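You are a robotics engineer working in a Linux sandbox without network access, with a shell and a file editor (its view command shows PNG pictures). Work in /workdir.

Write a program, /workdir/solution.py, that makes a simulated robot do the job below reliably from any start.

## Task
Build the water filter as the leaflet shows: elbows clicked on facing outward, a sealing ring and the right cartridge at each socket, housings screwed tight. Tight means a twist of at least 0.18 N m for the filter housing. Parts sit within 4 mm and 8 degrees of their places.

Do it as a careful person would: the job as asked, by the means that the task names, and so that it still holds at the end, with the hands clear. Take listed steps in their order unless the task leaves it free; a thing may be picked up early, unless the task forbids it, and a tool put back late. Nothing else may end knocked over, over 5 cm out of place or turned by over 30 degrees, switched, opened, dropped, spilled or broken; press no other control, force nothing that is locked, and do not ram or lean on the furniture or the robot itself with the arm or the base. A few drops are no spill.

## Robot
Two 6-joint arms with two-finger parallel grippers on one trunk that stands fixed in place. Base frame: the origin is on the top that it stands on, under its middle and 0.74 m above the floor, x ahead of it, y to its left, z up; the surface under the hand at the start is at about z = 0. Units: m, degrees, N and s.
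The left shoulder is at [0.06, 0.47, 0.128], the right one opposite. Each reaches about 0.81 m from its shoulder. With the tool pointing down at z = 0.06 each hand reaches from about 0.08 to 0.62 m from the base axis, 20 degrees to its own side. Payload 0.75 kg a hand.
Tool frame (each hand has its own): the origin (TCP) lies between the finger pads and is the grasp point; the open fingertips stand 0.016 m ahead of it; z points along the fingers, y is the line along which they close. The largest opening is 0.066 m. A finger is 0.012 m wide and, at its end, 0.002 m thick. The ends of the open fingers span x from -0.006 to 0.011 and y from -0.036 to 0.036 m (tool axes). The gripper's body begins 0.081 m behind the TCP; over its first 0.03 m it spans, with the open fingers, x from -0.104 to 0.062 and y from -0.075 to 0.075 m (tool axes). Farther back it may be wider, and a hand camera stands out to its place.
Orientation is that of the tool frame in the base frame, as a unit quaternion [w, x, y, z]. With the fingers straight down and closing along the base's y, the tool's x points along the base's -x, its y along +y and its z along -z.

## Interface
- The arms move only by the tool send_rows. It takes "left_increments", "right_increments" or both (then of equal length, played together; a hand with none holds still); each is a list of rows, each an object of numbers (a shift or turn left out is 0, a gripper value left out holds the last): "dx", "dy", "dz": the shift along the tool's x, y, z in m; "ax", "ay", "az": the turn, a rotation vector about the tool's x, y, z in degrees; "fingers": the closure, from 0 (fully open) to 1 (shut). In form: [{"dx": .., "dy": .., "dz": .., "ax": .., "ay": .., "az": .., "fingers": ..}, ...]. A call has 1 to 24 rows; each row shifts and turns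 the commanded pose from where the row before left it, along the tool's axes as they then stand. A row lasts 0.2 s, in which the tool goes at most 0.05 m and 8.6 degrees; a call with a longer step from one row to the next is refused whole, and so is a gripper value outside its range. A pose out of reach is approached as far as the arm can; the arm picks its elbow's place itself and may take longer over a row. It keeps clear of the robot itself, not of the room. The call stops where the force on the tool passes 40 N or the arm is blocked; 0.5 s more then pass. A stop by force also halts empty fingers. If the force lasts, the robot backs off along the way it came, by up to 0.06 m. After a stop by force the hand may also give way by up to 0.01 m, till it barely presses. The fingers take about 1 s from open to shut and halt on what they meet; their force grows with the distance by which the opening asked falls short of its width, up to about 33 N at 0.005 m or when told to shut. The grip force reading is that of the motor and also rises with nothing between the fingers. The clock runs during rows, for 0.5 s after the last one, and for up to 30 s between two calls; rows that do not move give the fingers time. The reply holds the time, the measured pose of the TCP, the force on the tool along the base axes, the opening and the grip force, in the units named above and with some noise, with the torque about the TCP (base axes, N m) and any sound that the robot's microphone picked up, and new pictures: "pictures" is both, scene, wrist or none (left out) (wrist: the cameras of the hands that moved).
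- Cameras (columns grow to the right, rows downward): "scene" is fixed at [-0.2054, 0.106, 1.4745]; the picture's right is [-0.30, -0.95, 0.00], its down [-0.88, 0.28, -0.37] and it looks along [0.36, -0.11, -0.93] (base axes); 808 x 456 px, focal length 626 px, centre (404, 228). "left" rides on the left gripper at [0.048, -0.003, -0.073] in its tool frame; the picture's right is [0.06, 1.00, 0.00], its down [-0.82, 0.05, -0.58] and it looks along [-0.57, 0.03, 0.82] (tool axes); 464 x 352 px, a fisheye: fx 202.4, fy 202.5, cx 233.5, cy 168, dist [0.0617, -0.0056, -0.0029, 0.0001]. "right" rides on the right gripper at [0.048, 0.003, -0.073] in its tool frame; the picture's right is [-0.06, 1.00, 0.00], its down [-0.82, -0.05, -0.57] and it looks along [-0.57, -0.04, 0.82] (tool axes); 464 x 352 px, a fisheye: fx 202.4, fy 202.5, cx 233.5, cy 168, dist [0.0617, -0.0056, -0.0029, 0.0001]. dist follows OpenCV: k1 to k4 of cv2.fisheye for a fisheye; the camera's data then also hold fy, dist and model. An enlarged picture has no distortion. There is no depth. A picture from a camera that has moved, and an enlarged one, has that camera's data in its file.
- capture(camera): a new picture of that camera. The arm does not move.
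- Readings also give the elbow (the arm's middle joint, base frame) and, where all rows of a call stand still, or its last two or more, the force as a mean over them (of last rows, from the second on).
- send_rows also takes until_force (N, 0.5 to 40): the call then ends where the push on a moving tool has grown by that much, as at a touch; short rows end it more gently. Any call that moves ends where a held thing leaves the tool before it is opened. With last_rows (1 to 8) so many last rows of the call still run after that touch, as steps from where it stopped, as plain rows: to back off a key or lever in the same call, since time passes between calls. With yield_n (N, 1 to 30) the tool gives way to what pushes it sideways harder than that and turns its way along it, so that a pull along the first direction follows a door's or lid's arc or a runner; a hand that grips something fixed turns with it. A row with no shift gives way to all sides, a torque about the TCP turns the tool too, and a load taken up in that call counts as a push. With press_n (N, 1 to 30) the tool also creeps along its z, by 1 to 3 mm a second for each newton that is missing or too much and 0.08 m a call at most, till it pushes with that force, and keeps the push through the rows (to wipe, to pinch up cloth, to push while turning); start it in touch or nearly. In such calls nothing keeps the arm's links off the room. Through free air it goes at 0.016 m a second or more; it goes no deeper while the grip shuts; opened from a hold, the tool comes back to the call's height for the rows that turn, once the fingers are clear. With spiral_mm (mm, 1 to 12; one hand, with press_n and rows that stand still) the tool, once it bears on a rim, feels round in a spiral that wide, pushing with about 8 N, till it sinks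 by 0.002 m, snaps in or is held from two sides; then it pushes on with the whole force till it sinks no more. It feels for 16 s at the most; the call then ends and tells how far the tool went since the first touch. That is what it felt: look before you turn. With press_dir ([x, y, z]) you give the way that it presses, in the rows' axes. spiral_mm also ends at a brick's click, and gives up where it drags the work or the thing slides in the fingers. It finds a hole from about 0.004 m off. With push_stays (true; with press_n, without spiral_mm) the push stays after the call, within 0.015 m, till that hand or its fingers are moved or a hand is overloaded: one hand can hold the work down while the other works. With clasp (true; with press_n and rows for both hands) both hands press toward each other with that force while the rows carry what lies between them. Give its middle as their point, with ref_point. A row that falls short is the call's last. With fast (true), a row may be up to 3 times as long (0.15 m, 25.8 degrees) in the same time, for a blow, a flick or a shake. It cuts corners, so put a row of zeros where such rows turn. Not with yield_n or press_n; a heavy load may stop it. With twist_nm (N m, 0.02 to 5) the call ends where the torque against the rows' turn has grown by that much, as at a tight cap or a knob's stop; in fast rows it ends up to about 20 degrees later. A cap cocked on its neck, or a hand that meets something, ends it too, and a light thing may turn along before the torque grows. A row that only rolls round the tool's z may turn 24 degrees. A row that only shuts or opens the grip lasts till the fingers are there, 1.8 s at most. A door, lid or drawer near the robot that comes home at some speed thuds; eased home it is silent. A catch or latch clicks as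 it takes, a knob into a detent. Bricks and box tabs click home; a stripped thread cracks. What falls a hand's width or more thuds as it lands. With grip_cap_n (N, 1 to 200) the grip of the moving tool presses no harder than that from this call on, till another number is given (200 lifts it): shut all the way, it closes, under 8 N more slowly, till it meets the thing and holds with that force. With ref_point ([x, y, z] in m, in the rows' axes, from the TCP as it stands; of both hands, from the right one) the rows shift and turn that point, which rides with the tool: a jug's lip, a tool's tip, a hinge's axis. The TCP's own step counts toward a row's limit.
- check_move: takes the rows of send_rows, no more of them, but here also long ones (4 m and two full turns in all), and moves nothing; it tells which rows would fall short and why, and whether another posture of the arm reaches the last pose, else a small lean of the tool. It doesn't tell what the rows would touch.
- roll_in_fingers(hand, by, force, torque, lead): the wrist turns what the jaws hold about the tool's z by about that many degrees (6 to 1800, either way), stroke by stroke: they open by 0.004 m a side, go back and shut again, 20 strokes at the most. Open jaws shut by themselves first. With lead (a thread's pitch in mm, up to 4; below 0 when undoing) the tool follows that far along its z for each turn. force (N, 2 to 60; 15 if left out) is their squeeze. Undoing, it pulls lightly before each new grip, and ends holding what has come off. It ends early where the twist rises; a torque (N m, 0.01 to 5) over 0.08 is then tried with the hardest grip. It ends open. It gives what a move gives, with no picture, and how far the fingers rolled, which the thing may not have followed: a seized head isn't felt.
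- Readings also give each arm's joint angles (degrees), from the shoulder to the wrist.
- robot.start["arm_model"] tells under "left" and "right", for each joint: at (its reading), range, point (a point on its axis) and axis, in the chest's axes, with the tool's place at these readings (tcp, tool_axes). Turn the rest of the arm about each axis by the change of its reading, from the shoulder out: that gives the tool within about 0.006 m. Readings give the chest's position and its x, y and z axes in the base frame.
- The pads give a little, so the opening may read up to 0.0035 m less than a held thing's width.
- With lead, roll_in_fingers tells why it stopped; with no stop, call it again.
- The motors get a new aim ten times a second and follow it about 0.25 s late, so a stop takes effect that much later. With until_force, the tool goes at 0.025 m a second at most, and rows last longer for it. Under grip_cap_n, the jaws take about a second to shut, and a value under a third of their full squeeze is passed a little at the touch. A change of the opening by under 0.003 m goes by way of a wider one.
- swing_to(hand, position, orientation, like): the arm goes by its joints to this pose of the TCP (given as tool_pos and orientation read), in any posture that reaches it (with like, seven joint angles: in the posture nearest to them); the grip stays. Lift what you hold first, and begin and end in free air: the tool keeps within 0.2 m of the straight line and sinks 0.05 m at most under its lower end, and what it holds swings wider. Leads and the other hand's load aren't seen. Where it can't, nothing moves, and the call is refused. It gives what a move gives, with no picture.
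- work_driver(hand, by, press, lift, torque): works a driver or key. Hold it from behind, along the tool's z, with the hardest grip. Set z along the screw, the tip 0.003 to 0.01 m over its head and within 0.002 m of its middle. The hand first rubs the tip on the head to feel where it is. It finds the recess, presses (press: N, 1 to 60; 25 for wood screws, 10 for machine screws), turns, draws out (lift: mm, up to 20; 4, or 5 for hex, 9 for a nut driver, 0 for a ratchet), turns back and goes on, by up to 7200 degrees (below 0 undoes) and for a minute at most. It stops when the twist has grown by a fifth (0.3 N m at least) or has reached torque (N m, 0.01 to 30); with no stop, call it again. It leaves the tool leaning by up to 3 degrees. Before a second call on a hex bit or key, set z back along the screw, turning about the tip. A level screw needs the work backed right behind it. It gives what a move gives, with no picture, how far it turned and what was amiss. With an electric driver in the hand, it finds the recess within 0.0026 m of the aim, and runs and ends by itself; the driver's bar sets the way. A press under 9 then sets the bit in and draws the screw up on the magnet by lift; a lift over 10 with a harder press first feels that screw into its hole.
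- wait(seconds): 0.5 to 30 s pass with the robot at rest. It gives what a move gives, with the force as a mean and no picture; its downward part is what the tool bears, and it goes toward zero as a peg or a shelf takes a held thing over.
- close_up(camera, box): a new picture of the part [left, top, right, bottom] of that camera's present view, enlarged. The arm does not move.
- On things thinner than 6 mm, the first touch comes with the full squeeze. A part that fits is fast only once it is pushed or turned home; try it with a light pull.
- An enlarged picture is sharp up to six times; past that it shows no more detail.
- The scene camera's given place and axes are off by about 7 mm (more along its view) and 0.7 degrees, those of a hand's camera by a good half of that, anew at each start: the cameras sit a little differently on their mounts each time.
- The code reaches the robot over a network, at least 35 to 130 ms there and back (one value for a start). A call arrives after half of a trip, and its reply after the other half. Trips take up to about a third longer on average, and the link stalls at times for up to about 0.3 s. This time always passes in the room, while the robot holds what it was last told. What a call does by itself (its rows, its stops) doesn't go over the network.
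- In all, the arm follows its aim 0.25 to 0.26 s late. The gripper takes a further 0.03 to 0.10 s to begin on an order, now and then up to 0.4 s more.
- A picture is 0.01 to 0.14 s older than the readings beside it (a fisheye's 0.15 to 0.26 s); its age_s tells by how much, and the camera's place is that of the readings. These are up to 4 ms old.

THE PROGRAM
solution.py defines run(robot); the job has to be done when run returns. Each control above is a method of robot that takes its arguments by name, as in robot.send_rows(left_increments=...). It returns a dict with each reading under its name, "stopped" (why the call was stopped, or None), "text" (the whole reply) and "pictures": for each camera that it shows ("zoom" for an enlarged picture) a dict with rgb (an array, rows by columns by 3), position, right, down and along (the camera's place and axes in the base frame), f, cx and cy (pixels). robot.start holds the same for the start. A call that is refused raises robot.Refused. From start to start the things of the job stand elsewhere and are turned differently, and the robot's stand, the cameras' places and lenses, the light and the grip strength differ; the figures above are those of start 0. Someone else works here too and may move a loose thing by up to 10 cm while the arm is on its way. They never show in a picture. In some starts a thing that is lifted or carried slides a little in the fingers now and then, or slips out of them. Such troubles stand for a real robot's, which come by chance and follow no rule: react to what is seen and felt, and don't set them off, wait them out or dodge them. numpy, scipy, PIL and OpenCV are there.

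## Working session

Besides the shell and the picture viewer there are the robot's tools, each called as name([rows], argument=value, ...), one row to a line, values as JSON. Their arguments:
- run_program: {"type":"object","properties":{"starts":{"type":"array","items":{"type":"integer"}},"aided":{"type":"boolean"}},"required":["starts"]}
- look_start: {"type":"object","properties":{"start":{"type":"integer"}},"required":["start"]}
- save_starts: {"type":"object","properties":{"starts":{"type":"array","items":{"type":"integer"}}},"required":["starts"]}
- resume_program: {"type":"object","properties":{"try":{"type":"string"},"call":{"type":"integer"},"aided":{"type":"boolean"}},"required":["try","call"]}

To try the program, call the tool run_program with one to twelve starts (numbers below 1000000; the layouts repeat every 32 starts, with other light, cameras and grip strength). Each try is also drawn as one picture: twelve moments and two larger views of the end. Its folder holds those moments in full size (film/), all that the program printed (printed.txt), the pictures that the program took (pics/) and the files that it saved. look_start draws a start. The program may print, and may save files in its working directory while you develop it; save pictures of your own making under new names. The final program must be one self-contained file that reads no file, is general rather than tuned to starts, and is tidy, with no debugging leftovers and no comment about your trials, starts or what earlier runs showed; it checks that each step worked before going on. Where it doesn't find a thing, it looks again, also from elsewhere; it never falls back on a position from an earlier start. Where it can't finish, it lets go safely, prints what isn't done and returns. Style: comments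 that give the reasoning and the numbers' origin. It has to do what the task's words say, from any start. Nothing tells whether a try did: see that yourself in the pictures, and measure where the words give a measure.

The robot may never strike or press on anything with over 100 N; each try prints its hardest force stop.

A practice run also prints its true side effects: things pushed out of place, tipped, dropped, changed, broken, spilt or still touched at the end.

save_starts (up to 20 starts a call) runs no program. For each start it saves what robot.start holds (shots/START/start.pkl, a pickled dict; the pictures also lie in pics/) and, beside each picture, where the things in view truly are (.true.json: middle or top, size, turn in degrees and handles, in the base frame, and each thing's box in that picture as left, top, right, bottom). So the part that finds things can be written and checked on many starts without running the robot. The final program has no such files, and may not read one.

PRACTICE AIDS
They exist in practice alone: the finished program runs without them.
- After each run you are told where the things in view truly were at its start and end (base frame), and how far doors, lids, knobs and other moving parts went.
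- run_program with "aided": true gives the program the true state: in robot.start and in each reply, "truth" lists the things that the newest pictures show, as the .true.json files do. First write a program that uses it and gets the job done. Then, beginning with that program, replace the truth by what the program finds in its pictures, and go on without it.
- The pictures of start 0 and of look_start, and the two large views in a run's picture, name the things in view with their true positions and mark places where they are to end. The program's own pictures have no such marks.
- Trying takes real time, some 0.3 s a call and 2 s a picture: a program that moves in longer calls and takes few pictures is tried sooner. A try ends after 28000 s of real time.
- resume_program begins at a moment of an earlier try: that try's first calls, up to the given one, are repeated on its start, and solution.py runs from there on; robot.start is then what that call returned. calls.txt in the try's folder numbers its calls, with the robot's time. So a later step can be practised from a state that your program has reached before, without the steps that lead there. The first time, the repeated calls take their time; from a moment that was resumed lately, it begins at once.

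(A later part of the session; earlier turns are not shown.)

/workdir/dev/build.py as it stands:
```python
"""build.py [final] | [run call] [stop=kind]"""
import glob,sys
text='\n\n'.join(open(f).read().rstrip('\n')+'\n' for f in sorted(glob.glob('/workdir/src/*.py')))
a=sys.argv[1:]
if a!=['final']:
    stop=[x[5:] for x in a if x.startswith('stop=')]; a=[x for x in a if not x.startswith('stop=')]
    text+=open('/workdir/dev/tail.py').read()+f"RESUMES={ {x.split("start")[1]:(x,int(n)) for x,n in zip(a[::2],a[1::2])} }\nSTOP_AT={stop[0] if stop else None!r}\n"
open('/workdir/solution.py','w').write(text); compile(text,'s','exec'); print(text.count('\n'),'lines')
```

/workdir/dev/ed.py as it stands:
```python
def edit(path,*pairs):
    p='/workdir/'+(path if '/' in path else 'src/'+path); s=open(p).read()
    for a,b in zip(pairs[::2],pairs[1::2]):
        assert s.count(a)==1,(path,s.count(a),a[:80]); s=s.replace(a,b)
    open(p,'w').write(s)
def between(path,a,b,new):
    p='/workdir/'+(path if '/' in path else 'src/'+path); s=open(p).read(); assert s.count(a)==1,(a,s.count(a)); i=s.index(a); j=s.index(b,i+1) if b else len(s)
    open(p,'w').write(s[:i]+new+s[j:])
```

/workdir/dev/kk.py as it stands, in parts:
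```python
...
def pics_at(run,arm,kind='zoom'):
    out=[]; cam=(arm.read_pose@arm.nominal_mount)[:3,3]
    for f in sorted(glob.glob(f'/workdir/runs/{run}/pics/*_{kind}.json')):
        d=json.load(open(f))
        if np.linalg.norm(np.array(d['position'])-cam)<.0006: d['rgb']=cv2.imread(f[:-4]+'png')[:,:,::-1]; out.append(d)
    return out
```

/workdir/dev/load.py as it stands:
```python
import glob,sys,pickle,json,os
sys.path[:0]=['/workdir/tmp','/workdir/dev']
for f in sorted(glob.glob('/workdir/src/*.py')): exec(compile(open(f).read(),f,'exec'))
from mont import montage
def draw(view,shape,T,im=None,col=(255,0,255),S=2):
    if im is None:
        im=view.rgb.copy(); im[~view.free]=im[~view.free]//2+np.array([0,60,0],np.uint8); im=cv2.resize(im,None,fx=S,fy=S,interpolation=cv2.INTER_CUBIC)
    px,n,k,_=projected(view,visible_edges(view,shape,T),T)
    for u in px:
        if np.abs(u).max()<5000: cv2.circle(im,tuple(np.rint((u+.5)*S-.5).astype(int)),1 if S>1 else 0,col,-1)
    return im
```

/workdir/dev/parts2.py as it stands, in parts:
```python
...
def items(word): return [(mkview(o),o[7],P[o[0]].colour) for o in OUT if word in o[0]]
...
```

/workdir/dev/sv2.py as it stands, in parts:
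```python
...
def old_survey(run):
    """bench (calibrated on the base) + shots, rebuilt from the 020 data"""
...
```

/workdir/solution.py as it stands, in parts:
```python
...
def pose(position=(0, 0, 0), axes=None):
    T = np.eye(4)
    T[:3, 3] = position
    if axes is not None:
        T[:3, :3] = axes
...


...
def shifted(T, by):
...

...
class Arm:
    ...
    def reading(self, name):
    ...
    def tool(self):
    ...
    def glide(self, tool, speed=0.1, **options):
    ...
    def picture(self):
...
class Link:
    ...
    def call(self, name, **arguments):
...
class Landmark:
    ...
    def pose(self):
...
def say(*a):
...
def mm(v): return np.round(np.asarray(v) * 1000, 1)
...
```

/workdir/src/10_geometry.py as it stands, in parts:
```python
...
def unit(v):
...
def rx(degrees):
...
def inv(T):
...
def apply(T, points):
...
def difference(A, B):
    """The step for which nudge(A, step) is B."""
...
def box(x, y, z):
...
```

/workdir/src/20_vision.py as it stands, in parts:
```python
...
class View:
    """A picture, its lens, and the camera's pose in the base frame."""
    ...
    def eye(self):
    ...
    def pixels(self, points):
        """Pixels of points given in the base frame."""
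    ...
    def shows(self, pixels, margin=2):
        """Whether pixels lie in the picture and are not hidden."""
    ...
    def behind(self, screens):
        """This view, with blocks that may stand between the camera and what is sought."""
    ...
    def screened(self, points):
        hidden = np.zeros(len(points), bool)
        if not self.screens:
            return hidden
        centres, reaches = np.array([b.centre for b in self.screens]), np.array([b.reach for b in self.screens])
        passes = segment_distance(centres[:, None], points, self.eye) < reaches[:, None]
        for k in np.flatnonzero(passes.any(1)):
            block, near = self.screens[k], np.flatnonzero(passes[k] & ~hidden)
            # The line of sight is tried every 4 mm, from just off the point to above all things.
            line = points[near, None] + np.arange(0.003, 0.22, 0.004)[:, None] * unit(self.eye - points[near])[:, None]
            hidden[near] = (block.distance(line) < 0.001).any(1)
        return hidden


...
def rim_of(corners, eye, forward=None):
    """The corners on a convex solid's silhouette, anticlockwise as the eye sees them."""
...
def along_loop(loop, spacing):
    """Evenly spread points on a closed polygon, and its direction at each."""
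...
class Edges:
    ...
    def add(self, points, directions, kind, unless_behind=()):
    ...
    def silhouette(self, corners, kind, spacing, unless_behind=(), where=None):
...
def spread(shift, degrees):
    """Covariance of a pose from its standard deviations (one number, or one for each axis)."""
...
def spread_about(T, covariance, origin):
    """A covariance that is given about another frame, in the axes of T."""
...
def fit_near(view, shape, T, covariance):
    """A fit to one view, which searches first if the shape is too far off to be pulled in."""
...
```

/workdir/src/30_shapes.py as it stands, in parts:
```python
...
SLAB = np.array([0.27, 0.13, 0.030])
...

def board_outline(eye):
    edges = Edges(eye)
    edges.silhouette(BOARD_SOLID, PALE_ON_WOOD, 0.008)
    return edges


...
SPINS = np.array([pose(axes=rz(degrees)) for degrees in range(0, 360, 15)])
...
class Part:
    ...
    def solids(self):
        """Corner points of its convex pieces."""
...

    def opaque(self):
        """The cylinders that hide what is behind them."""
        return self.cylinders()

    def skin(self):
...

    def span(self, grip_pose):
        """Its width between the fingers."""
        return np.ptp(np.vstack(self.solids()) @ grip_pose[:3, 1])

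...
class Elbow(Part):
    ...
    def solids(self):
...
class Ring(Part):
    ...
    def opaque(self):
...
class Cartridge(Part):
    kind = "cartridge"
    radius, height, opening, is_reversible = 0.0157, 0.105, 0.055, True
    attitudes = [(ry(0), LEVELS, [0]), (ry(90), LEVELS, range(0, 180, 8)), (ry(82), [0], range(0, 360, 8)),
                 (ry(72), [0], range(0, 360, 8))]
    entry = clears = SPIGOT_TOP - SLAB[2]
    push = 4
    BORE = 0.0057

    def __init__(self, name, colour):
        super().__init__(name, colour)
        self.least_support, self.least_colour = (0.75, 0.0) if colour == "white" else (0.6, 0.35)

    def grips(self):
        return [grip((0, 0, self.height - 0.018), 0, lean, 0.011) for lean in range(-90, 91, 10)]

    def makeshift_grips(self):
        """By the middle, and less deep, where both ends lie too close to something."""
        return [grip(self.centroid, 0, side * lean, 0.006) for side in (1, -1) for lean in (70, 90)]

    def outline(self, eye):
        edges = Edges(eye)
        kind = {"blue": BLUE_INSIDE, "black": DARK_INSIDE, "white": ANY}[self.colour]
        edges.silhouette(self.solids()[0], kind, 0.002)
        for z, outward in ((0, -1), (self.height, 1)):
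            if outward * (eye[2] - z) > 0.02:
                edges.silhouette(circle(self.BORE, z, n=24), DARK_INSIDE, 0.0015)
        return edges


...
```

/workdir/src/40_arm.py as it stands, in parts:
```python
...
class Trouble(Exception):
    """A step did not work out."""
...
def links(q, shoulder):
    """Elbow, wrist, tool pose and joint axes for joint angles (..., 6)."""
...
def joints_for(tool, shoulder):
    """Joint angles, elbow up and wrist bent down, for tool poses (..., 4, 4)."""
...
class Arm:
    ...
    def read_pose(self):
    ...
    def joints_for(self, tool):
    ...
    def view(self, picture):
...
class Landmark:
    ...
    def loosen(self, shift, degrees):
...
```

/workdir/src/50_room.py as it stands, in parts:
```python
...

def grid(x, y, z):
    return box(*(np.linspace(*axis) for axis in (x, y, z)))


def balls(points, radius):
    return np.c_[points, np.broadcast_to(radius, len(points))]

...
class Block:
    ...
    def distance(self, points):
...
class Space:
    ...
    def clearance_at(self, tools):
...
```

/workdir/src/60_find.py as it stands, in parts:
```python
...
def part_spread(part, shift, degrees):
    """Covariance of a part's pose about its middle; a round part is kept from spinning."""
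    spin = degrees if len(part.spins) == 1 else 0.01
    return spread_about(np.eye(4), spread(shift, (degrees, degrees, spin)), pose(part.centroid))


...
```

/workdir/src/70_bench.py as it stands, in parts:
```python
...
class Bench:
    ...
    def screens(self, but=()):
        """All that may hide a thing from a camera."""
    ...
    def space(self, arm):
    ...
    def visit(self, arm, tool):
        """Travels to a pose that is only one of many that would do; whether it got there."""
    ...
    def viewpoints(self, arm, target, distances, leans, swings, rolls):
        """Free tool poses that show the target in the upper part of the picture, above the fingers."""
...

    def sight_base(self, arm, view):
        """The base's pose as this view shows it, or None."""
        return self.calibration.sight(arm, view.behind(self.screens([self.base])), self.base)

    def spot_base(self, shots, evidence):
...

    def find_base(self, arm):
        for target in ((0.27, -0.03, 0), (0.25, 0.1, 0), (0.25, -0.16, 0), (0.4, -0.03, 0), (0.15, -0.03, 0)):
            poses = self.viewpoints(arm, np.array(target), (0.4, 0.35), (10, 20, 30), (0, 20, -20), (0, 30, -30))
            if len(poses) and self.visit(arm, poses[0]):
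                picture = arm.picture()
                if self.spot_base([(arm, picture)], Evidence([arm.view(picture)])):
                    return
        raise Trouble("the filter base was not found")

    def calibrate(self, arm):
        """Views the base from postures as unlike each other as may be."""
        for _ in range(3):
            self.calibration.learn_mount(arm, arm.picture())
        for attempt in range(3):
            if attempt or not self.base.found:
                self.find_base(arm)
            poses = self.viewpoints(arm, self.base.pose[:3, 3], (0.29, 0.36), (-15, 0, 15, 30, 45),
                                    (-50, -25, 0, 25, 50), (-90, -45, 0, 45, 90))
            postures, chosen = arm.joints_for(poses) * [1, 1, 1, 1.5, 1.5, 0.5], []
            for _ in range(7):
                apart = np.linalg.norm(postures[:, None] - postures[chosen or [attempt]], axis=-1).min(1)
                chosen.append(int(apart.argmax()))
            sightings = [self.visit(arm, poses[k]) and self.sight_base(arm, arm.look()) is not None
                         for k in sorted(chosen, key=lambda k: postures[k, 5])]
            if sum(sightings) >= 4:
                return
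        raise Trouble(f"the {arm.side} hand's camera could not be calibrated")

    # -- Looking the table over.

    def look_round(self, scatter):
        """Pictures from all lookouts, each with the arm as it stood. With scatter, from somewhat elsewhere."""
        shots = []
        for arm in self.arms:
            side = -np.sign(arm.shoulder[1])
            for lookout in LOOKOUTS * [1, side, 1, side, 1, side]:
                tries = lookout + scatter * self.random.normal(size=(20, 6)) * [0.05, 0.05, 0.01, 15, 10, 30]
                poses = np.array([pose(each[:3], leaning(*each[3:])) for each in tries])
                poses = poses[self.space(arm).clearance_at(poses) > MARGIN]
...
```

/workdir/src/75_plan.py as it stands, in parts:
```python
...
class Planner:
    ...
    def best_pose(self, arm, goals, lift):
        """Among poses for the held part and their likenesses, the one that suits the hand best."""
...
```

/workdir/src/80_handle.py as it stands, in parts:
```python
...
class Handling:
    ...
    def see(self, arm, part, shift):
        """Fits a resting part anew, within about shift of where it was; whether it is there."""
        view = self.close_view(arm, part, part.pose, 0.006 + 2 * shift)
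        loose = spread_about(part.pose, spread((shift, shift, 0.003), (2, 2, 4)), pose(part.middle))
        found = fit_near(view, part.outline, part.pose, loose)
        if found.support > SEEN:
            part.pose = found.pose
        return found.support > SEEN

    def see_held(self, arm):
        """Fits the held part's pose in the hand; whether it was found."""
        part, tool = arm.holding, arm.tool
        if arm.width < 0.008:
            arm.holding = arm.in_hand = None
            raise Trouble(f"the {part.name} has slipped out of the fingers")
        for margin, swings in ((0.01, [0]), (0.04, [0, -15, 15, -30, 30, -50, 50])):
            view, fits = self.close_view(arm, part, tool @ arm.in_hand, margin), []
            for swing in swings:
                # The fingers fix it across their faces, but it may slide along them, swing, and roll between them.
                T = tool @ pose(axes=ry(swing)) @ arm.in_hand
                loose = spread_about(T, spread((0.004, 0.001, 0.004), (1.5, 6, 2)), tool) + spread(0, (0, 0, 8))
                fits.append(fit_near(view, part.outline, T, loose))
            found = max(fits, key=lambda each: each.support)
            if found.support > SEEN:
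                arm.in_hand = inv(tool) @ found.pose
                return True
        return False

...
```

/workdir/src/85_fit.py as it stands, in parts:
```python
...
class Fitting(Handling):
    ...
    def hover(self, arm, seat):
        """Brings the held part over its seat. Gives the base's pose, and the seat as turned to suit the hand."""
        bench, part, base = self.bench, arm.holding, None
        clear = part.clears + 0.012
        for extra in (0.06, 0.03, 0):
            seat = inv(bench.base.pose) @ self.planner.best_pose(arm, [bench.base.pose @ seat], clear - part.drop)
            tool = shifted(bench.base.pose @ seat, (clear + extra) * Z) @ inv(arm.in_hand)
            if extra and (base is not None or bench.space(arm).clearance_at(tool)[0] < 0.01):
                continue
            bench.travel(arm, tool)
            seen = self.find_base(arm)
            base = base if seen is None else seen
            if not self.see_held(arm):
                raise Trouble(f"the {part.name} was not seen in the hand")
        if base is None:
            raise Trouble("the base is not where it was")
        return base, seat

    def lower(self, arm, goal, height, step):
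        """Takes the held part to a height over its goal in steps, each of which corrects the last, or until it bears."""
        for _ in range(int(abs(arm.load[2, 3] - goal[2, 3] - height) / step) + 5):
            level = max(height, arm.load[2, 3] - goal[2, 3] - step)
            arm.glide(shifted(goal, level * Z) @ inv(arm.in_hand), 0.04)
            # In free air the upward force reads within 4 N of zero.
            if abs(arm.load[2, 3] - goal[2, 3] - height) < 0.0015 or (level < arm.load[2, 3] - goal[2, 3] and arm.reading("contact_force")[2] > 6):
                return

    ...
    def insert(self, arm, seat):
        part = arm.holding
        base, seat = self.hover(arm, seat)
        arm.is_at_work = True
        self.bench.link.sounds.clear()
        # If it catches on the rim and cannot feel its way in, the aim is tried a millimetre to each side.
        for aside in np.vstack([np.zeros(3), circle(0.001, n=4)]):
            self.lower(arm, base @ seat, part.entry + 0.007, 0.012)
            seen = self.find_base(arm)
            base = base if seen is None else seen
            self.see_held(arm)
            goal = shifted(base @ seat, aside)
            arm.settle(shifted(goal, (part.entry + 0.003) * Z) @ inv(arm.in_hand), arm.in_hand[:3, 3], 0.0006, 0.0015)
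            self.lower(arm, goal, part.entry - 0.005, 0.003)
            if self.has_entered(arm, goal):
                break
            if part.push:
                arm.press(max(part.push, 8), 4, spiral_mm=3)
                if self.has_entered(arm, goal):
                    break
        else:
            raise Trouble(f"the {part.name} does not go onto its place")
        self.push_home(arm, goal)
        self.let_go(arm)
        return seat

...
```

```bash
cd /workdir/dev; sed -n '40,135p' ../runs/022_start21/spy.txt | grep -v ">>" | cut -c1-190
```

```text
#192 t=350.9 capture {'camera': 'right'}  F M w= taken
#193 t=350.9 close_up {'camera': 'right', 'box': [181, 82, 297, 183]}  F M w= 
#194 t=352.3 send_rows {'right_increments': 2} [0.4066, -0.0225, 0.0833] F[-1.4, -0.8, 0.8] M[-0.07, 0.07, 0.04] w=0.0318 
#195 t=353.4 send_rows {'right_increments': 2} [0.4075, -0.0225, 0.0835] F[-2.1, -3.4, -1.1] M[-0.02, -0.05, 0.0] w=0.0318 
#196 t=354.7 send_rows {'right_increments': 3} [0.4079, -0.0228, 0.0798] F[3.7, 3.4, -1.0] M[0.05, -0.03, 0.0] w=0.0318 
#197 t=356.0 send_rows {'right_increments': 3} [0.4074, -0.0227, 0.0764] F[-2.3, -3.8, -0.8] M[0.09, -0.03, -0.04] w=0.0318 
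#198 t=356.0 close_up {'camera': 'right', 'box': [181, 82, 297, 183]}  F M w= 
#199 t=358.8 send_rows {'right_increments': 10, 'press_n': 13} [0.4066, -0.0215, 0.0642] F[-4.2, -4.3, 12.6] M[-0.24, 0.24, 0.05] w=0.0318 heard: snap
#200 t=360.0 send_rows {'right_increments': 2, 'grip_cap_n': 200} [0.4062, -0.0212, 0.0568] F[-1.9, -1.3, 0.1] M[-0.11, 0.03, -0.01] w=0.0498 
#201 t=361.6 send_rows {'right_increments': 5} [0.4066, -0.0217, 0.0756] F[0.7, -0.2, -1.7] M[0.12, -0.04, -0.02] w=0.0498 
#202 t=363.7 send_rows {'right_increments': 7} [0.4066, -0.0228, 0.1112] F[-4.4, -5.6, -1.6] M[0.09, -0.06, 0.0] w=0.0498 
#203 t=363.7 capture {'camera': 'right'}  F M w= taken
#204 t=363.7 close_up {'camera': 'right', 'box': [191, 68, 278, 142]}  F M w= 
#205 t=369.4 send_rows {'right_increments': 17} [0.2562, -0.4112, 0.2953] F[1.5, 1.3, 1.9] M[-0.02, 0.12, 0.0] w=0.0498 
#206 t=370.4 send_rows {'left_increments': 2, 'grip_cap_n': 200} [0.2575, 0.4114, 0.2924] F[-0.5, -0.2, 0.1] M[0.0, -0.05, 0.0] w=0.0659 
#207 t=373.1 send_rows {'left_increments': 10} [0.2436, 0.1875, 0.1877] F[-1.3, 2.9, -0.4] M[0.05, 0.06, 0.0] w=0.0659 
#208 t=373.1 capture {'camera': 'left'}  F M w= taken
#209 t=375.1 send_rows {'left_increments': 6} [0.2446, 0.1834, 0.087] F[-0.4, -1.5, 2.5] M[0.12, 0.05, -0.04] w=0.0659 
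#210 t=375.1 close_up {'camera': 'left', 'box': [169, 33, 299, 162]}  F M w= 
#211 t=377.1 send_rows {'left_increments': 6} [0.2458, 0.1855, 0.0571] F[1.0, 0.1, 1.5] M[0.08, 0.07, -0.03] w=0.0659 
#212 t=377.1 close_up {'camera': 'left', 'box': [162, 46, 302, 183]}  F M w= 
#213 t=379.1 send_rows {'left_increments': 6} [0.2454, 0.186, 0.0333] F[1.3, -0.3, 1.5] M[0.1, 0.01, -0.02] w=0.0659 
#214 t=380.9 send_rows {'left_increments': 2, 'grip_cap_n': 200} [0.2454, 0.1855, 0.0329] F[-0.7, 0.7, 4.2] M[-0.02, -0.1, 0.0] w=0.0556 
#215 t=382.9 send_rows {'left_increments': 7} [0.2457, 0.1866, 0.0719] F[0.3, 0.1, -3.6] M[-0.11, -0.03, 0.0] w=0.0556 
#216 t=382.9 close_up {'camera': 'left', 'box': [144, 49, 321, 216]}  F M w= 
#217 t=385.8 send_rows {'left_increments': 10} [0.376, 0.0347, 0.1281] F[-4.4, 5.1, -1.5] M[-0.03, -0.08, -0.01] w=0.0556 
#218 t=385.8 capture {'camera': 'left'}  F M w= taken
#219 t=385.8 close_up {'camera': 'left', 'box': [144, 50, 321, 217]}  F M w= 
#220 t=389.9 send_rows {'left_increments': 15} [0.3735, 0.0383, 0.0739] F[3.2, -4.1, 0.3] M[0.1, 0.06, 0.0] w=0.0556 
#221 t=389.9 capture {'camera': 'left'}  F M w= taken
#222 t=389.9 close_up {'camera': 'left', 'box': [144, 50, 321, 217]}  F M w= 
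#223 t=391.7 send_rows {'left_increments': 4} [0.3724, 0.0434, 0.0653] F[3.8, -6.0, -0.4] M[0.06, 0.06, 0.01] w=0.0556 
#224 t=392.9 send_rows {'left_increments': 3} [0.373, 0.0437, 0.0686] F[0.7, -1.4, -1.3] M[0.05, 0.02, -0.02] w=0.0556 
#225 t=392.9 capture {'camera': 'left'}  F M w= taken
#226 t=392.9 close_up {'camera': 'left', 'box': [144, 50, 321, 217]}  F M w= 
#227 t=394.3 send_rows {'left_increments': 2} [0.3733, 0.0432, 0.0635] F[4.0, -6.0, -0.1] M[0.07, 0.03, 0.0] w=0.0556 
#228 t=395.8 send_rows {'left_increments': 3} [0.372, 0.0429, 0.06] F[-2.0, 3.1, 0.6] M[-0.02, -0.04, -0.01] w=0.0556 
#229 t=397.0 send_rows {'left_increments': 3} [0.3734, 0.0429, 0.0569] F[0.4, -0.2, 1.8] M[0.1, 0.02, -0.03] w=0.0556 
#230 t=397.0 close_up {'camera': 'left', 'box': [144, 49, 321, 217]}  F M w= 
#231 t=398.6 send_rows {'left_increments': 4} [0.3735, 0.0428, 0.0536] F[0.1, 0.3, 0.7] M[0.06, 0.09, -0.02] w=0.0556 
#232 t=400.1 send_rows {'left_increments': 4} [0.3734, 0.0433, 0.0481] F[1.1, -0.2, 1.9] M[0.08, 0.1, -0.01] w=0.0556 
#233 t=401.3 send_rows {'left_increments': 2, 'grip_cap_n': 200} [0.3733, 0.0435, 0.0475] F[0.8, -1.2, 1.5] M[0.05, 0.1, -0.01] w=0.0659 
#234 t=403.0 send_rows {'left_increments': 5} [0.3729, 0.043, 0.0662] F[0.3, -1.5, -3.1] M[-0.08, -0.01, 0.04] w=0.0659 
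#235 t=405.0 send_rows {'left_increments': 7} [0.374, 0.0427, 0.1048] F[2.2, -4.8, -0.4] M[0.06, 0.0, 0.02] w=0.0659 
#236 t=405.0 capture {'camera': 'left'}  F M w= taken
#237 t=405.0 close_up {'camera': 'left', 'box': [177, 42, 288, 153]}  F M w= 
#238 t=407.9 send_rows {'left_increments': 2, 'grip_cap_n': 200} [0.374, 0.0429, 0.1054] F[2.3, -4.1, -0.2] M[0.09, 0.06, -0.01] w=0.0659 
#239 t=413.3 send_rows {'left_increments': 24} [0.2454, 0.2709, 0.1879] F[1.6, -2.6, 0.9] M[0.01, 0.12, 0.03] w=0.0659 
#240 t=413.3 capture {'camera': 'left'}  F M w= taken
#241 t=415.4 send_rows {'left_increments': 6} [0.2511, 0.2713, 0.0868] F[-0.1, -0.6, 1.9] M[0.08, 0.04, 0.02] w=0.0659 
#242 t=415.4 close_up {'camera': 'left', 'box': [163, 37, 291, 164]}  F M w= 
#243 t=417.4 send_rows {'left_increments': 6} [0.2468, 0.2665, 0.0559] F[0.6, 0.4, 1.8] M[0.09, 0.06, -0.01] w=0.0659 
#244 t=418.4 send_rows {'left_increments': 2} [0.2475, 0.2686, 0.0569] F[-0.2, -0.3, -2.5] M[-0.05, -0.08, 0.0] w=0.0659 
#245 t=418.4 close_up {'camera': 'left', 'box': [163, 50, 304, 186]}  F M w= 
#246 t=420.4 send_rows {'left_increments': 6} [0.2501, 0.2659, 0.0335] F[1.1, -0.1, 2.3] M[0.08, 0.07, 0.03] w=0.0659 
#247 t=421.5 send_rows {'left_increments': 2} [0.2476, 0.2683, 0.0311] F[1.4, -0.7, 0.7] M[0.04, 0.05, 0.04] w=0.0659 
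#248 t=423.2 send_rows {'left_increments': 2, 'grip_cap_n': 200} [0.2473, 0.2679, 0.031] F[0.8, -1.2, 1.9] M[0.08, 0.09, 0.03] w=0.0556 
#249 t=425.3 send_rows {'left_increments': 7} [0.2486, 0.2695, 0.0715] F[-0.3, -0.4, -2.5] M[-0.06, -0.03, -0.01] w=0.0556 
#250 t=425.3 close_up {'camera': 'left', 'box': [142, 51, 322, 221]}  F M w= 
#251 t=428.2 send_rows {'left_increments': 10} [0.2864, 0.0289, 0.1252] F[-2.2, 4.4, -1.0] M[-0.08, 0.0, 0.0] w=0.0556 
#252 t=428.2 capture {'camera': 'left'}  F M w= taken
#253 t=428.2 close_up {'camera': 'left', 'box': [143, 52, 322, 222]}  F M w= 
```

```bash
cd /workdir/dev; ls ../runs/020_start0 | head -20; cat det4.py | head -30
```

```text
calls.txt
ck_75.pkl
film
film.png
pics
printed.txt
solution.py
spy.txt
survey.pkl
from sv2 import *
def report(b,T):
    o=[]
    for p in b.parts:
        tt=[t for t in T if t['name']==p.name]
        if p.pose is None: o.append(f'MISSING {p.name}'); continue
        m=np.vstack(p.solids()); m=apply(p.pose,(m.min(0)+m.max(0))/2); d=np.linalg.norm(np.array([t['centre'] for t in tt])-m,axis=1); t=tt[d.argmin()]
        tilt=min(abs(p.tilt-t['tilt']),abs(180-p.tilt-t['tilt']) if p.is_reversible else 999)
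        if d.min()>.016 or tilt>(18 if p.kind=='elbow' else 5): o.append(f"{p.name} off {d.min()*1000:.0f} tilt {p.tilt:.0f}({t['tilt']})")
        if p.kind=='housing' and t['tilt']>45: o.append(f"h-yaw {wrap(heading(p.pose[:3,2])-t['yaw']):.0f}")
    t=[t for t in T if t['name']=='leaflet'][0]; L0=pose([*t['centre'][:2],0],rz(t['yaw']))@pose((0,-.096,0))
    o.append('leaflet '+('NONE' if b.leaflet is None else f'{gap(b.leaflet,L0)[0]*1000:.0f}')); o.append(str([x.found for x in b.boards])+str(len(b.board_blocks())))
    return '; '.join(o)
if __name__=='__main__':
  for run in sys.argv[1:] or RUNS:
    link,arms,C,shots,T=old_survey(run); t0=time.time(); C.state[[29,50]]+=.002
    b=Bench(link.robot); b.arms,b.calibration,b.base,b.boards=arms,C,C.base,C.boards; b.base.found=True
    b.find_fixtures(shots); t1=time.time(); b.find_parts(shots)
    print(run,report(b,T),round(t1-t0),round(time.time()-t1),flush=True)
    b.link.robot=None; b.surveyed=True; b.truth=T; pickle.dump(b,open(f'/workdir/tmp/bench{run[9:]}.pkl','wb'))
```

```bash
cd /workdir/dev; cat sv2.py | head -30; cat > t3.py <<'E'
from sv2 import *
np.set_printoptions(suppress=True,linewidth=200)
link,arms,C,shots,T=old_survey('020_start0')
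for arm,p in shots:
    Cm=arm.read_pose@arm.nominal_mount; P=View(p).read_pose
    fk=links(arm.read_joints,arm.shoulder)[2]
    print(arm.side,np.round((P-Cm)[:3,3]*1000,1),np.round(np.degrees(difference(Cm,P)[3:]),2),' fk-read',np.round((fk-arm.read_pose)[:3,3]*1000,1),np.round(np.degrees(difference(arm.read_pose,fk)[3:]),2))
E
python3 t3.py
```

```text
from aid import *
class Fake:
    def __init__(s,k): s.start=pickle.load(open(f'/workdir/shots/{k}/start.pkl','rb'))
def old_survey(run):
    """bench (calibrated on the base) + shots, rebuilt from the 020 data"""
    k=int(run.split('start')[1]); d=pickle.load(open(f'/workdir/runs/{run}/survey.pkl','rb'))
    old=pickle.load(open(glob.glob(f'/workdir/runs/{run}/ck_*.pkl')[0],'rb'))
    link=Link(Fake(k)); arms=[Arm(link,s) for s in SIDES]; C=Calibration(arms)
    idx=np.r_[0:3,9:51]; C.state[idx]=old.calibration.state; C.covariance[np.ix_(idx,idx)]=old.calibration.covariance
    shots=[]
    for e in d['views']:
        a=arms[SIDES.index(e['side'])].frozen(); T=View(e['pic']).read_pose@inv(a.nominal_mount); s=a.side
        q=joints_for(T,a.shoulder)*JOINT_SIGNS[s]
        a.link.reply={**a.link.reply,f'{s}_tool_pos':T[:3,3],f'{s}_orientation':np.roll(Rotation.from_matrix(T[:3,:3]).as_quat(),1),f'{s}_joint angles':np.insert(q,2,0),f'{s}_grip_width':e['width']}
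        shots.append((a,e['pic']))
    tru={}
    for t in [t for e in d['views'] for t in e['truth']]+d['truth']: tru[(t['name'],tuple(np.round(t['centre'],2)))]=t
    return link,arms,C,shots,[t for t in tru.values() if 'shirt' not in t['name']]
RUNS=[r.split('/')[-2] for r in sorted(glob.glob('/workdir/runs/020_*/survey.pkl'))]
left [ 0.  0. -0.] [-0.  0. -0.]  fk-read [ 0.  0. -0.] [-0. -0. -0.]
left [ 0. -0. -0.] [-0.  0. -0.]  fk-read [ 0. -0. -0.] [-0. -0. -0.]
left [-0.  0.  0.] [ 0. -0. -0.]  fk-read [ 0. -0.  0.] [-0.  0. -0.]
left [0. 0. 0.] [ 0. -0.  0.]  fk-read [-0. -0. -0.] [-0. -0. -0.]
left [ 0.  0. -0.] [-0. -0.  0.]  fk-read [-0. -0. -0.] [-0.  0. -0.]
left [-0.  0.  0.] [-0.  0.  0.]  fk-read [-0. -0.  0.] [-0.  0. -0.]
left [-0.  0.  0.] [0. 0. 0.]  fk-read [-0.  0. -0.] [-0. -0. -0.]
left [ 0. -0.  0.] [0. 0. 0.]  fk-read [ 0. -0.  0.] [-0.  0. -0.]
right [ 0. -0. -0.] [-0. -0. -0.]  fk-read [0. 0. 0.] [-0.  0.  0.]
right [-0.  0. -0.] [-0.  0. -0.]  fk-read [ 0.  0. -0.] [-0. -0.  0.]
right [0. 0. 0.] [ 0. -0.  0.]  fk-read [-0. -0.  0.] [0. 0. 0.]
right [ 0. -0.  0.] [-0.  0. -0.]  fk-read [-0. -0.  0.] [ 0.  0. -0.]
right [ 0. -0.  0.] [ 0. -0.  0.]  fk-read [-0. -0.  0.] [ 0.  0. -0.]
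right [0. 0. 0.] [-0. -0. -0.]  fk-read [-0.  0.  0.] [ 0.  0. -0.]
right [-0.  0.  0.] [ 0. -0. -0.]  fk-read [ 0.  0. -0.] [ 0. -0. -0.]
right [0. 0. 0.] [ 0. -0.  0.]  fk-read [ 0. -0. -0.] [-0.  0. -0.]
```

```bash
cd /workdir/dev; cat > exp1.py <<'E'
def _run(robot):
    b=JOB.bench; arm=b.arms[0]; T0=shifted(arm.tool,0.05*Z); rng=np.random.default_rng(1)
    for i in range(10):
        T=shifted(T0,rng.normal(size=3)*[.02,.02,.005]); arm.glide(T,[.06,.1,.2][i%3])
        A=arm.read_pose; C=A@arm.nominal_mount; fk=links(arm.read_joints,arm.shoulder)[2]
        ps=[View(arm.picture()).read_pose for _ in range(2)]
        b.link.call('wait',seconds=1); B=arm.read_pose; fk2=links(arm.read_joints,arm.shoulder)[2]
        ps.append(View(arm.picture()).read_pose)
        say('pic-reply',*[mm((P-C)[:3,3]) for P in ps],'wait-reply',mm((B-A)[:3,3]),'pic-wait',mm((ps[-1]-B@arm.nominal_mount)[:3,3]),'fk',mm((fk-A)[:3,3]),mm((fk2-B)[:3,3]))
    say({k:v for k,v in b.link.reply.items() if k.startswith('left')})
E
python3 build.py 022_start21 421; cat exp1.py >> ../solution.py
```

```text
2545 lines
```

resume_program(try="022_start21", call=421)

```text
start 21: the program ran to its end; ended at 669 s after 50 calls; force stops 0; side effects: none; picture: runs/023_start21/film.png
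truly, at the start (base frame, m): filter base middle [0.286, 0.008, 0.027], turned 6.0 degrees; sealing ring middle [0.248, 0.348, 0.023], turned 88.0 degrees; sediment cartridge middle [0.354, 0.262, 0.065], turned 88.0 degrees; sealing ring middle [0.244, 0.266, 0.023], turned 88.0 degrees; carbon cartridge middle [0.425, 0.179, 0.065], turned 113.0 degrees; sealing ring middle [0.241, 0.184, 0.023], turned 88.0 degrees; membrane cartridge middle [0.358, 0.384, 0.065], turned 161.0 degrees; filter housing middle [0.476, -0.299, 0.075], turned -88.0 degrees; filter housing middle [0.354, -0.379, 0.075], turned 94.0 degrees; filter housing middle [0.445, -0.504, 0.063], turned -98.0 degrees; blue elbow middle [0.313, -0.313, 0.028], turned -41.0 degrees; green elbow middle [0.271, -0.398, 0.028], turned 133.0 degrees; ribbed board middle [0.314, 0.264, 0.014], turned -92.0 degrees; leaflet middle [0.622, -0.043, 0.133], turned -89.0 degrees; peg board middle [0.366, -0.348, 0.012], turned -87.0 degrees
truly, at the end (base frame, m): filter base middle [0.286, 0.008, 0.027], turned 6.0 degrees; sealing ring middle [0.199, 0.019, 0.033], turned 133.0 degrees; sediment cartridge middle [0.199, 0.018, 0.083], turned 158.0 degrees; sealing ring middle [0.284, 0.028, 0.033], turned 90.0 degrees; carbon cartridge middle [0.284, 0.028, 0.083], turned 115.0 degrees; sealing ring middle [0.369, 0.038, 0.033], turned -137.0 degrees; membrane cartridge middle [0.369, 0.037, 0.083], turned -97.0 degrees; filter housing middle [0.476, -0.299, 0.075], turned -88.0 degrees; filter housing middle [0.354, -0.379, 0.075], turned 94.0 degrees; filter housing middle [0.445, -0.504, 0.063], turned -98.0 degrees; blue elbow middle [0.177, -0.05, 0.046], turned 6.0 degrees; green elbow middle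 [0.406, -0.025, 0.046], turned 7.0 degrees; peg board middle [0.366, -0.348, 0.012], turned -87.0 degrees; ribbed board middle [0.314, 0.264, 0.014], turned -92.0 degrees; leaflet middle [0.622, -0.043, 0.133], turned -89.0 degrees
```

```bash
cd /workdir/dev; grep ">>" ../runs/023_start21/spy.txt | cut -c1-600
```

```text
>> 426 pic-reply [-0.2  0.2 -0.2] [-0.2  0.2 -0.1] [-0.   0.3  0.8] wait-reply [0.  0.1 0.6] pic-wait [-0.   0.   0.2] fk [ 0.1 -0.6 -0.3] [-0.  -0.2 -0.1]
>> 431 pic-reply [ 0.3 -0.3 -0. ] [ 0.3 -0.2 -0. ] [ 0.2 -0.1  0.2] wait-reply [-0.1  0.2  0.2] pic-wait [ 0.3 -0.4 -0. ] fk [ 0.2 -0.5 -0.6] [ 0.3 -0.6 -0.5]
>> 436 pic-reply [ 0.4 -0.3 -0.2] [ 0.4 -0.3 -0.1] [ 0.4 -0.4 -0. ] wait-reply [ 0.1 -0.3  0.1] pic-wait [ 0.3 -0.1 -0.1] fk [ 0.5 -0.4 -0.8] [ 0.5 -0.4 -0.4]
>> 441 pic-reply [-0.   0.  -0.2] [-0.   0.  -0.2] [ 0.1 -0.2 -0.2] wait-reply [ 0.2 -0.3  0. ] pic-wait [-0.1  0.1 -0.2] fk [ 0.5 -0.6 -0.4] [ 0.3 -0.3 -0.4]
>> 446 pic-reply [-0.1  0.2  0.1] [-0.1  0.2  0.1] [-0.2  0.3  0.3] wait-reply [-0.1  0.2  0.3] pic-wait [-0.1  0.1 -0. ] fk [ 0.4 -0.2  0.3] [ 0.5 -0.5 -0.5]
>> 451 pic-reply [ 0.3 -0.  -0. ] [ 0.4 -0.  -0. ] [ 0.4 -0.1  0.1] wait-reply [ 0.1 -0.1  0.1] pic-wait [ 0.3 -0.  -0. ] fk [ 0.8 -0.1 -0.7] [ 0.4 -0.3 -0.3]
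>> 456 pic-reply [-0.2  0.4 -0. ] [-0.3  0.7  0.3] [-0.5  0.8  0.5] wait-reply [-0.5  0.8  0.7] pic-wait [ 0.1 -0.1 -0.1] fk [-0.1 -0.7 -0.5] [ 0.2 -0.7 -0.8]
>> 461 pic-reply [-0.1  0.1 -0.5] [-0.1  0.1 -0.4] [-0.1  0.3 -0.2] wait-reply [0.  0.2 0.2] pic-wait [-0.1 -0.1 -0.4] fk [ 0.2 -0.6  0.1] [ 0.4 -0.4 -0.6]
>> 466 pic-reply [-0.2 -0.2  0. ] [-0.2 -0.2  0. ] [-0.2 -0.3  0. ] wait-reply [-0.1 -0.2  0.1] pic-wait [-0.1 -0.1 -0.1] fk [ 0.1 -0.4 -0.4] [ 0.2 -0.4 -0. ]
>> 471 pic-reply [ 0.2  0.2 -0.1] [ 0.2  0.3 -0.1] [0.2 0.4 0.1] wait-reply [0.  0.2 0.2] pic-wait [ 0.2  0.2 -0.1] fk [ 0.3 -0.7 -0.6] [ 0.2 -0.5 -0.5]
>> 471 {'left_tool_pos': [0.1981, 0.0258, 0.2259], 'left_orientation': [0.006, -0.023, 1.0, 0.017], 'left_contact_force': [1.9, -6.0, 1.6], 'left_moment': [0.08, -0.02, 0.04], 'left_grip_width': 0.0544, 'left_grasp_force': 0.0, 'left_joint angles': [73.2, 23.6, 0.0, 57.5, -1.1, 100.6, 75.6], 'left_elbow': [0.1123, 0.3011, 0.3786], "left joints allow a turn about the tool's z of": [250.0, -100.0], 'left_mean force': [1.85, -6.11, 1.81]}
>> 471 END t=668.5 real=43 cpu=1
```

```bash
cd /workdir/dev; cat > exp1.py <<'E'
def _run(robot):
    b=JOB.bench; arm=b.arms[0]; rng=np.random.default_rng(1)
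    arm.glide(shifted(arm.tool,0.03*Z))
    T0=pose((.374,.09,.1),arm.tool[:3,:3]); arm.glide(shifted(arm.tool,.08*Y)); arm.glide(shifted(T0,.1*Z+.02*Y))
    T0=shifted(T0,.02*Y)
    for i in range(10):
        T=shifted(T0,(i%2)*.035*Z); arm.glide(T,.06)
        A=arm.read_pose; C=A@arm.nominal_mount; fk=links(arm.read_joints,arm.shoulder)[2]
        ps=[View(arm.picture()).read_pose for _ in range(2)]
        b.link.call('wait',seconds=1); B=arm.read_pose; fk2=links(arm.read_joints,arm.shoulder)[2]
        ps.append(View(arm.picture()).read_pose)
        say('pic-reply',*[mm((P-C)[:3,3]) for P in ps],'wait-reply',mm((B-A)[:3,3]),'pic-wait',mm((ps[-1]-B@arm.nominal_mount)[:3,3]),'fk',mm((fk-A)[:3,3]),mm((fk2-B)[:3,3]), arm.reading('orientation'))
E
python3 build.py 022_start21 421; cat exp1.py >> ../solution.py
```

```text
2545 lines
```

resume_program(try="022_start21", call=421)

```text
start 21: the program ran to its end; ended at 678 s after 53 calls; force stops 0; side effects: none; picture: runs/024_start21/film.png
truly, at the start (base frame, m): filter base middle [0.286, 0.008, 0.027], turned 6.0 degrees; sealing ring middle [0.248, 0.348, 0.023], turned 88.0 degrees; sediment cartridge middle [0.354, 0.262, 0.065], turned 88.0 degrees; sealing ring middle [0.244, 0.266, 0.023], turned 88.0 degrees; carbon cartridge middle [0.425, 0.179, 0.065], turned 113.0 degrees; sealing ring middle [0.241, 0.184, 0.023], turned 88.0 degrees; membrane cartridge middle [0.358, 0.384, 0.065], turned 161.0 degrees; filter housing middle [0.476, -0.299, 0.075], turned -88.0 degrees; filter housing middle [0.354, -0.379, 0.075], turned 94.0 degrees; filter housing middle [0.445, -0.504, 0.063], turned -98.0 degrees; blue elbow middle [0.313, -0.313, 0.028], turned -41.0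 degrees; green elbow middle [0.271, -0.398, 0.028], turned 133.0 degrees; ribbed board middle [0.314, 0.264, 0.014], turned -92.0 degrees; leaflet middle [0.622, -0.043, 0.133], turned -89.0 degrees; peg board middle [0.366, -0.348, 0.012], turned -87.0 degrees
truly, at the end (base frame, m): filter base middle [0.286, 0.008, 0.027], turned 6.0 degrees; sealing ring middle [0.199, 0.019, 0.033], turned 133.0 degrees; sediment cartridge middle [0.199, 0.018, 0.083], turned 158.0 degrees; sealing ring middle [0.284, 0.028, 0.033], turned 90.0 degrees; carbon cartridge middle [0.284, 0.028, 0.083], turned 115.0 degrees; sealing ring middle [0.369, 0.038, 0.033], turned -137.0 degrees; membrane cartridge middle [0.369, 0.037, 0.083], turned -97.0 degrees; filter housing middle [0.476, -0.299, 0.075], turned -88.0 degrees; filter housing middle [0.354, -0.379, 0.075], turned 94.0 degrees; filter housing middle [0.445, -0.504, 0.063], turned -98.0 degrees; blue elbow middle [0.177, -0.05, 0.046], turned 6.0 degrees; green elbow middle [0.406, -0.025, 0.046], turned 7.0 degrees; ribbed board middle [0.314, 0.264, 0.014], turned -92.0 degrees; leaflet middle [0.622, -0.043, 0.133], turned -89.0 degrees; peg board middle [0.366, -0.348, 0.012], turned -87.0 degrees
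```

```bash
cd /workdir/dev; grep ">>" ../runs/024_start21/spy.txt | cut -c1-600
```

```text
>> 429 pic-reply [ 0.2  0.  -0.1] [ 0.2  0.  -0.2] [ 0.1  0.  -0.6] wait-reply [-0.1  0.1 -0.5] pic-wait [ 0.2 -0.1 -0.1] fk [ 0.3 -0.1 -0.4] [ 0.6 -0.5  0.1] [ 0.    -0.023  1.     0.016]
>> 434 pic-reply [ 0.  -0.  -0.4] [ 0.1 -0.  -0.4] [0.2 0.1 0.4] wait-reply [ 0.2 -0.3  0.7] pic-wait [ 0.2  0.2 -0.2] fk [ 0.4 -0.3 -1. ] [ 0.4 -0.3 -0.4] [ 0.004 -0.019  1.     0.016]
>> 439 pic-reply [ 0.2 -0.1 -0.2] [ 0.2 -0.1 -0.2] [ 0.1 -0.  -0.7] wait-reply [-0.2  0.2 -0.5] pic-wait [ 0.3 -0.2 -0.2] fk [ 0.2 -0.6 -0.2] [ 0.4 -0.8 -0.6] [ 0.002 -0.022  1.     0.018]
>> 444 pic-reply [-0.1  0.  -0. ] [-0.1 -0.1  0.1] [-0.  -0.2  0.4] wait-reply [-0.1 -0.1  0.7] pic-wait [ 0.1 -0.2 -0.4] fk [ 0.1 -0.1 -0.8] [ 0.4 -0.3 -0.1] [-0.002 -0.022  1.     0.018]
>> 449 pic-reply [-0.2  0.2  0.1] [-0.2  0.2 -0. ] [-0.3  0.2 -0.4] wait-reply [-0.2  0.1 -0.4] pic-wait [-0.3  0.1 -0.1] fk [ 0.5 -0.  -0.3] [ 0.7 -0.1 -0.8] [ 0.003 -0.018  1.     0.016]
>> 454 pic-reply [ 0.1 -0.2 -0.2] [ 0.1 -0.2 -0.2] [-0.1 -0.   0.3] wait-reply [ 0.  -0.3  0.9] pic-wait [ 0.1  0.1 -0.6] fk [-0.  -0.6 -0.4] [ 0.3 -0.6 -0.8] [ 0.003 -0.023  1.     0.019]
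>> 459 pic-reply [ 0.  -0.  -0.5] [ 0.  -0.  -0.5] [ 0.   0.1 -0.9] wait-reply [-0.1  0.2 -0.5] pic-wait [ 0.1 -0.1 -0.4] fk [ 0.1 -0.6 -0.6] [ 0.2 -0.8 -0.1] [ 0.001 -0.019  1.     0.015]
>> 464 pic-reply [-0.3 -0.  -0.4] [-0.3 -0.  -0.4] [-0.1 -0.1  0.6] wait-reply [ 0.1 -0.2  0.9] pic-wait [-0.   0.1 -0.2] fk [ 0.3 -0.5 -0.9] [ 0.5 -0.6 -0.5] [ 0.002 -0.021  1.     0.018]
>> 469 pic-reply [ 0.   0.4 -0.1] [ 0.   0.4 -0.2] [-0.1  0.5 -0.6] wait-reply [-0.1  0.2 -0.5] pic-wait [ 0.   0.5 -0.1] fk [ 0.3 -0.  -0.4] [ 0.4 -0.2  0.1] [ 0.003 -0.019  1.     0.017]
>> 474 pic-reply [-0.1  0.  -0. ] [-0.1  0.  -0. ] [0.3 0.  0.4] wait-reply [0.2 0.1 1.1] pic-wait [ 0.3 -0.1 -0.6] fk [-0.1 -0.4 -0.4] [ 0.  -0.8 -0.2] [-0.001 -0.023  1.     0.021]
>> 474 END t=677.6 real=44 cpu=1
```

```bash
cd /workdir/dev; sed -i 's/cam)<.0006/cam)<.0025/' kk.py; python3 t2.py
```

```text
membrane [-0.2  0.   0. ]mm [-0.  -0.4 -0. ]deg 0.9787234042553191
cap [16.01 16.04 16.06 16.1  16.13]
bore [5.71 5.73 5.77 5.8  5.84]
body [15.59 15.61 15.62 15.63 15.67]
carbon [-0.2 -0.3  0. ]mm [-0.2 -0.1  0. ]deg 0.9285714285714286
cap [16.13 16.16 16.18 16.22 16.29]
bore [5.72 5.74 5.79 5.82 5.86]
body [15.41 15.63 15.64 15.65 15.66]
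sediment [ 1.1 -0.6  0. ]mm [-0.3  0.  -0. ]deg 0.9858156028368794
cap [15.67 16.24 16.29 16.32 16.37]
bore [5.77 5.79 5.81 5.82 5.85]
body [15.65 15.66 15.68 15.71 15.97]
ring [0.3 0.2 0. ]mm [ 0. -0. -0.]deg 0.5304878048780488
out [28.81 28.98 29.13 29.26 29.39]
ring [-0.4 -0.2  0. ]mm [-0. -0.  0.]deg 0.5393939393939394
out [28.77 28.92 29.07 29.21 29.39]
ring [0.8 0.4 0. ]mm [-0. -0. -0.]deg 0.5454545454545454
out [28.78 28.9  29.03 29.19 29.34]
```

```bash
cd /workdir/dev; cat > e.py <<'E'
from ed import *
edit('20_vision.py','''            # The line of sight is tried every 4 mm, from just off the point to above all things.
            line = points[near, None] + np.arange(0.003, 0.22, 0.004)[:, None] * unit(self.eye - points[near])[:, None]
            hidden[near] = (block.distance(line) < 0.001).any(1)
''','''            # The line of sight is tried every 4 mm where it passes the block, from just off the point.
            sight = unit(self.eye - points[near])
            ways = ((block.centre - points[near]) * sight).sum(1)[:, None] + np.arange(-block.reach, block.reach, 0.004)
            line = points[near, None] + np.maximum(ways, 0.003)[..., None] * sight[:, None]
            hidden[near] = (block.distance(line) < 0.001).any(1)
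''')
edit('30_shapes.py','''    def span(self, grip_pose):''','''    def unspun(self, covariance):
        """A covariance of its pose, without the spin about its axis if it is round."""
        keep = np.r_[np.ones(5), 1 if len(self.spins) == 1 else 0.001]
        return covariance * np.outer(keep, keep)

    def span(self, grip_pose):''',
'''    def opaque(self):
        return []
''','''    def opaque(self):
        middle = pose(((self.radius + self.BORE) / 2, 0, self.height / 2), rx(90))
        return [(T @ middle, self.height / 2, 0.01) for T in SPINS[::3]]
''',
"0.0157, 0.105, 0.055, True","0.016, 0.105, 0.055, True",
"    BORE = 0.0057\n","    BORE, PLEATS_RADIUS, END_CAP = 0.0057, 0.0155, 0.005\n",
'''        edges.silhouette(self.solids()[0], kind, 0.002)
''','''        points, directions = along_loop(rim_of(self.solids()[0], eye), 0.002)
        on_pleats = (points[:, 2] > self.END_CAP) & (points[:, 2] < self.height - self.END_CAP)
        points[on_pleats, :2] *= self.PLEATS_RADIUS / self.radius
        edges.add(points, directions, kind)
''')
edit('60_find.py','''    """Covariance of a part's pose about its middle; a round part is kept from spinning."""
    spin = degrees if len(part.spins) == 1 else 0.01
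    return spread_about(np.eye(4), spread(shift, (degrees, degrees, spin)), pose(part.centroid))
''','''    """Covariance of a part's pose about its middle."""
    return part.unspun(spread_about(np.eye(4), spread(shift, degrees), pose(part.centroid)))
''')
edit('80_handle.py','''        found = fit_near(view, part.outline, part.pose, loose)''','''        found = fit_near(view, part.outline, part.pose, part.unspun(loose))''',
"fit_near(view, part.outline, T, loose))","fit_near(view, part.outline, T, part.unspun(loose)))")
between('85_fit.py','    def find_base(','    def lower(','''    def find_base(self, arm):
        """The base's pose as the hand sees it now, or None. It may have been nudged."""
        bench, picture = self.bench, arm.picture()
        for shift, degrees in ((0.0005, 0.2), (0.005, 3)):
            base = bench.sight_base(arm, arm.view(picture), shift, degrees)
            if base is not None:
                return base
        return None

    def base_from_here(self, arm):
        """The base's pose as seen from here, which cancels the calibration's error, or else as it is known."""
        base = self.find_base(arm) if self.bench.faces_base(arm, arm.tool) else None
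        return self.bench.base.pose if base is None else base

    def seek_base(self, arm, near):
        """Makes sure of the base from higher up, in a posture as like the given tool pose as may be."""
        bench = self.bench
        views = bench.viewpoints(arm, bench.base.pose[:3, 3], (0.3, 0.36), (0, 15, 30, 45), (-25, 0, 25), range(-90, 91, 45))
        poses = np.array([shifted(near, 0.06 * Z), *views])
        poses = poses[(bench.space(arm).clearance_at(poses) > 0.01) & [bench.faces_base(arm, tool) for tool in poses]]
        unlike = np.linalg.norm(arm.joints_for(poses) - arm.joints_for(near), axis=1)
        for tool in poses[np.argsort(unlike)[:12:4]]:
            if bench.visit(arm, tool) and self.find_base(arm) is not None:
                return
        raise Trouble("the base is not where it was")

    def hover(self, arm, seat):
        """Brings the held part over its seat. Gives the seat as turned to suit the hand."""
        bench, part = self.bench, arm.holding
        for go in (self.seek_base, bench.travel):
            goal = self.planner.best_pose(arm, [bench.base.pose @ seat], part.clears + 0.012 - part.drop)
            seat = inv(bench.base.pose) @ goal
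            go(arm, shifted(goal, (part.clears + 0.012) * Z) @ inv(arm.in_hand))
            if not self.see_held(arm):
                raise Trouble(f"the {part.name} was not seen in the hand")
        return seat

''')
edit('85_fit.py','''        base, seat = self.hover(arm, seat)
        arm.is_at_work = True
''','''        seat = self.hover(arm, seat)
        base = self.base_from_here(arm)
        arm.is_at_work = True
''','''            seen = self.find_base(arm)
            base = base if seen is None else seen
            self.see_held(arm)
            goal''','''            base = self.base_from_here(arm)
            self.see_held(arm)
            goal''','''        seen = self.find_base(arm)
        goal = (self.bench.base.pose if seen is None else seen) @ seat
        part.pose = goal
''','''        part.pose = goal = self.base_from_here(arm) @ seat
''')
edit('70_bench.py','''    def sight_base(self, arm, view):
        """The base's pose as this view shows it, or None."""
        return self.calibration.sight(arm, view.behind(self.screens([self.base])), self.base)
''','''    def faces_base(self, arm, tool):
        """Whether the hand's picture would take in half of the base."""
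        lens = self.link.lenses[arm.side]
        lens.pose = tool @ arm.nominal_mount
        return lens.shows(lens.pixels(apply(self.base.pose, BASE_POINTS))).mean() > 0.5

    def sight_base(self, arm, view, shift=0.0, degrees=0.0):
        """The base's pose as this view shows it, or None. It may have moved by about so much."""
        before = self.calibration.covariance.copy()
        self.base.loosen(shift, degrees)
        seen = self.calibration.sight(arm, view.behind(self.screens([self.base])), self.base)
        if seen is None:
            self.calibration.covariance = before
        return seen
''')
edit('30_shapes.py','''def board_outline(eye):''','''BASE_POINTS = grid((-SLAB[0] / 2, SLAB[0] / 2, 9), (-SLAB[1] / 2, SLAB[1] / 2, 4), (SLAB[2], SLAB[2], 1))


def board_outline(eye):''')
edit('50_room.py','''def grid(x, y, z):
    return box(*(np.linspace(*axis) for axis in (x, y, z)))


''','')
open('/workdir/src/10_geometry.py','a').write('''

def grid(x, y, z):
    """Evenly spaced points, from (first, last, count) along each axis."""
    return box(*(np.linspace(*axis) for axis in (x, y, z)))
''')
E
python3 e.py; python3 build.py 022_start21 421
```

```text
2577 lines
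```

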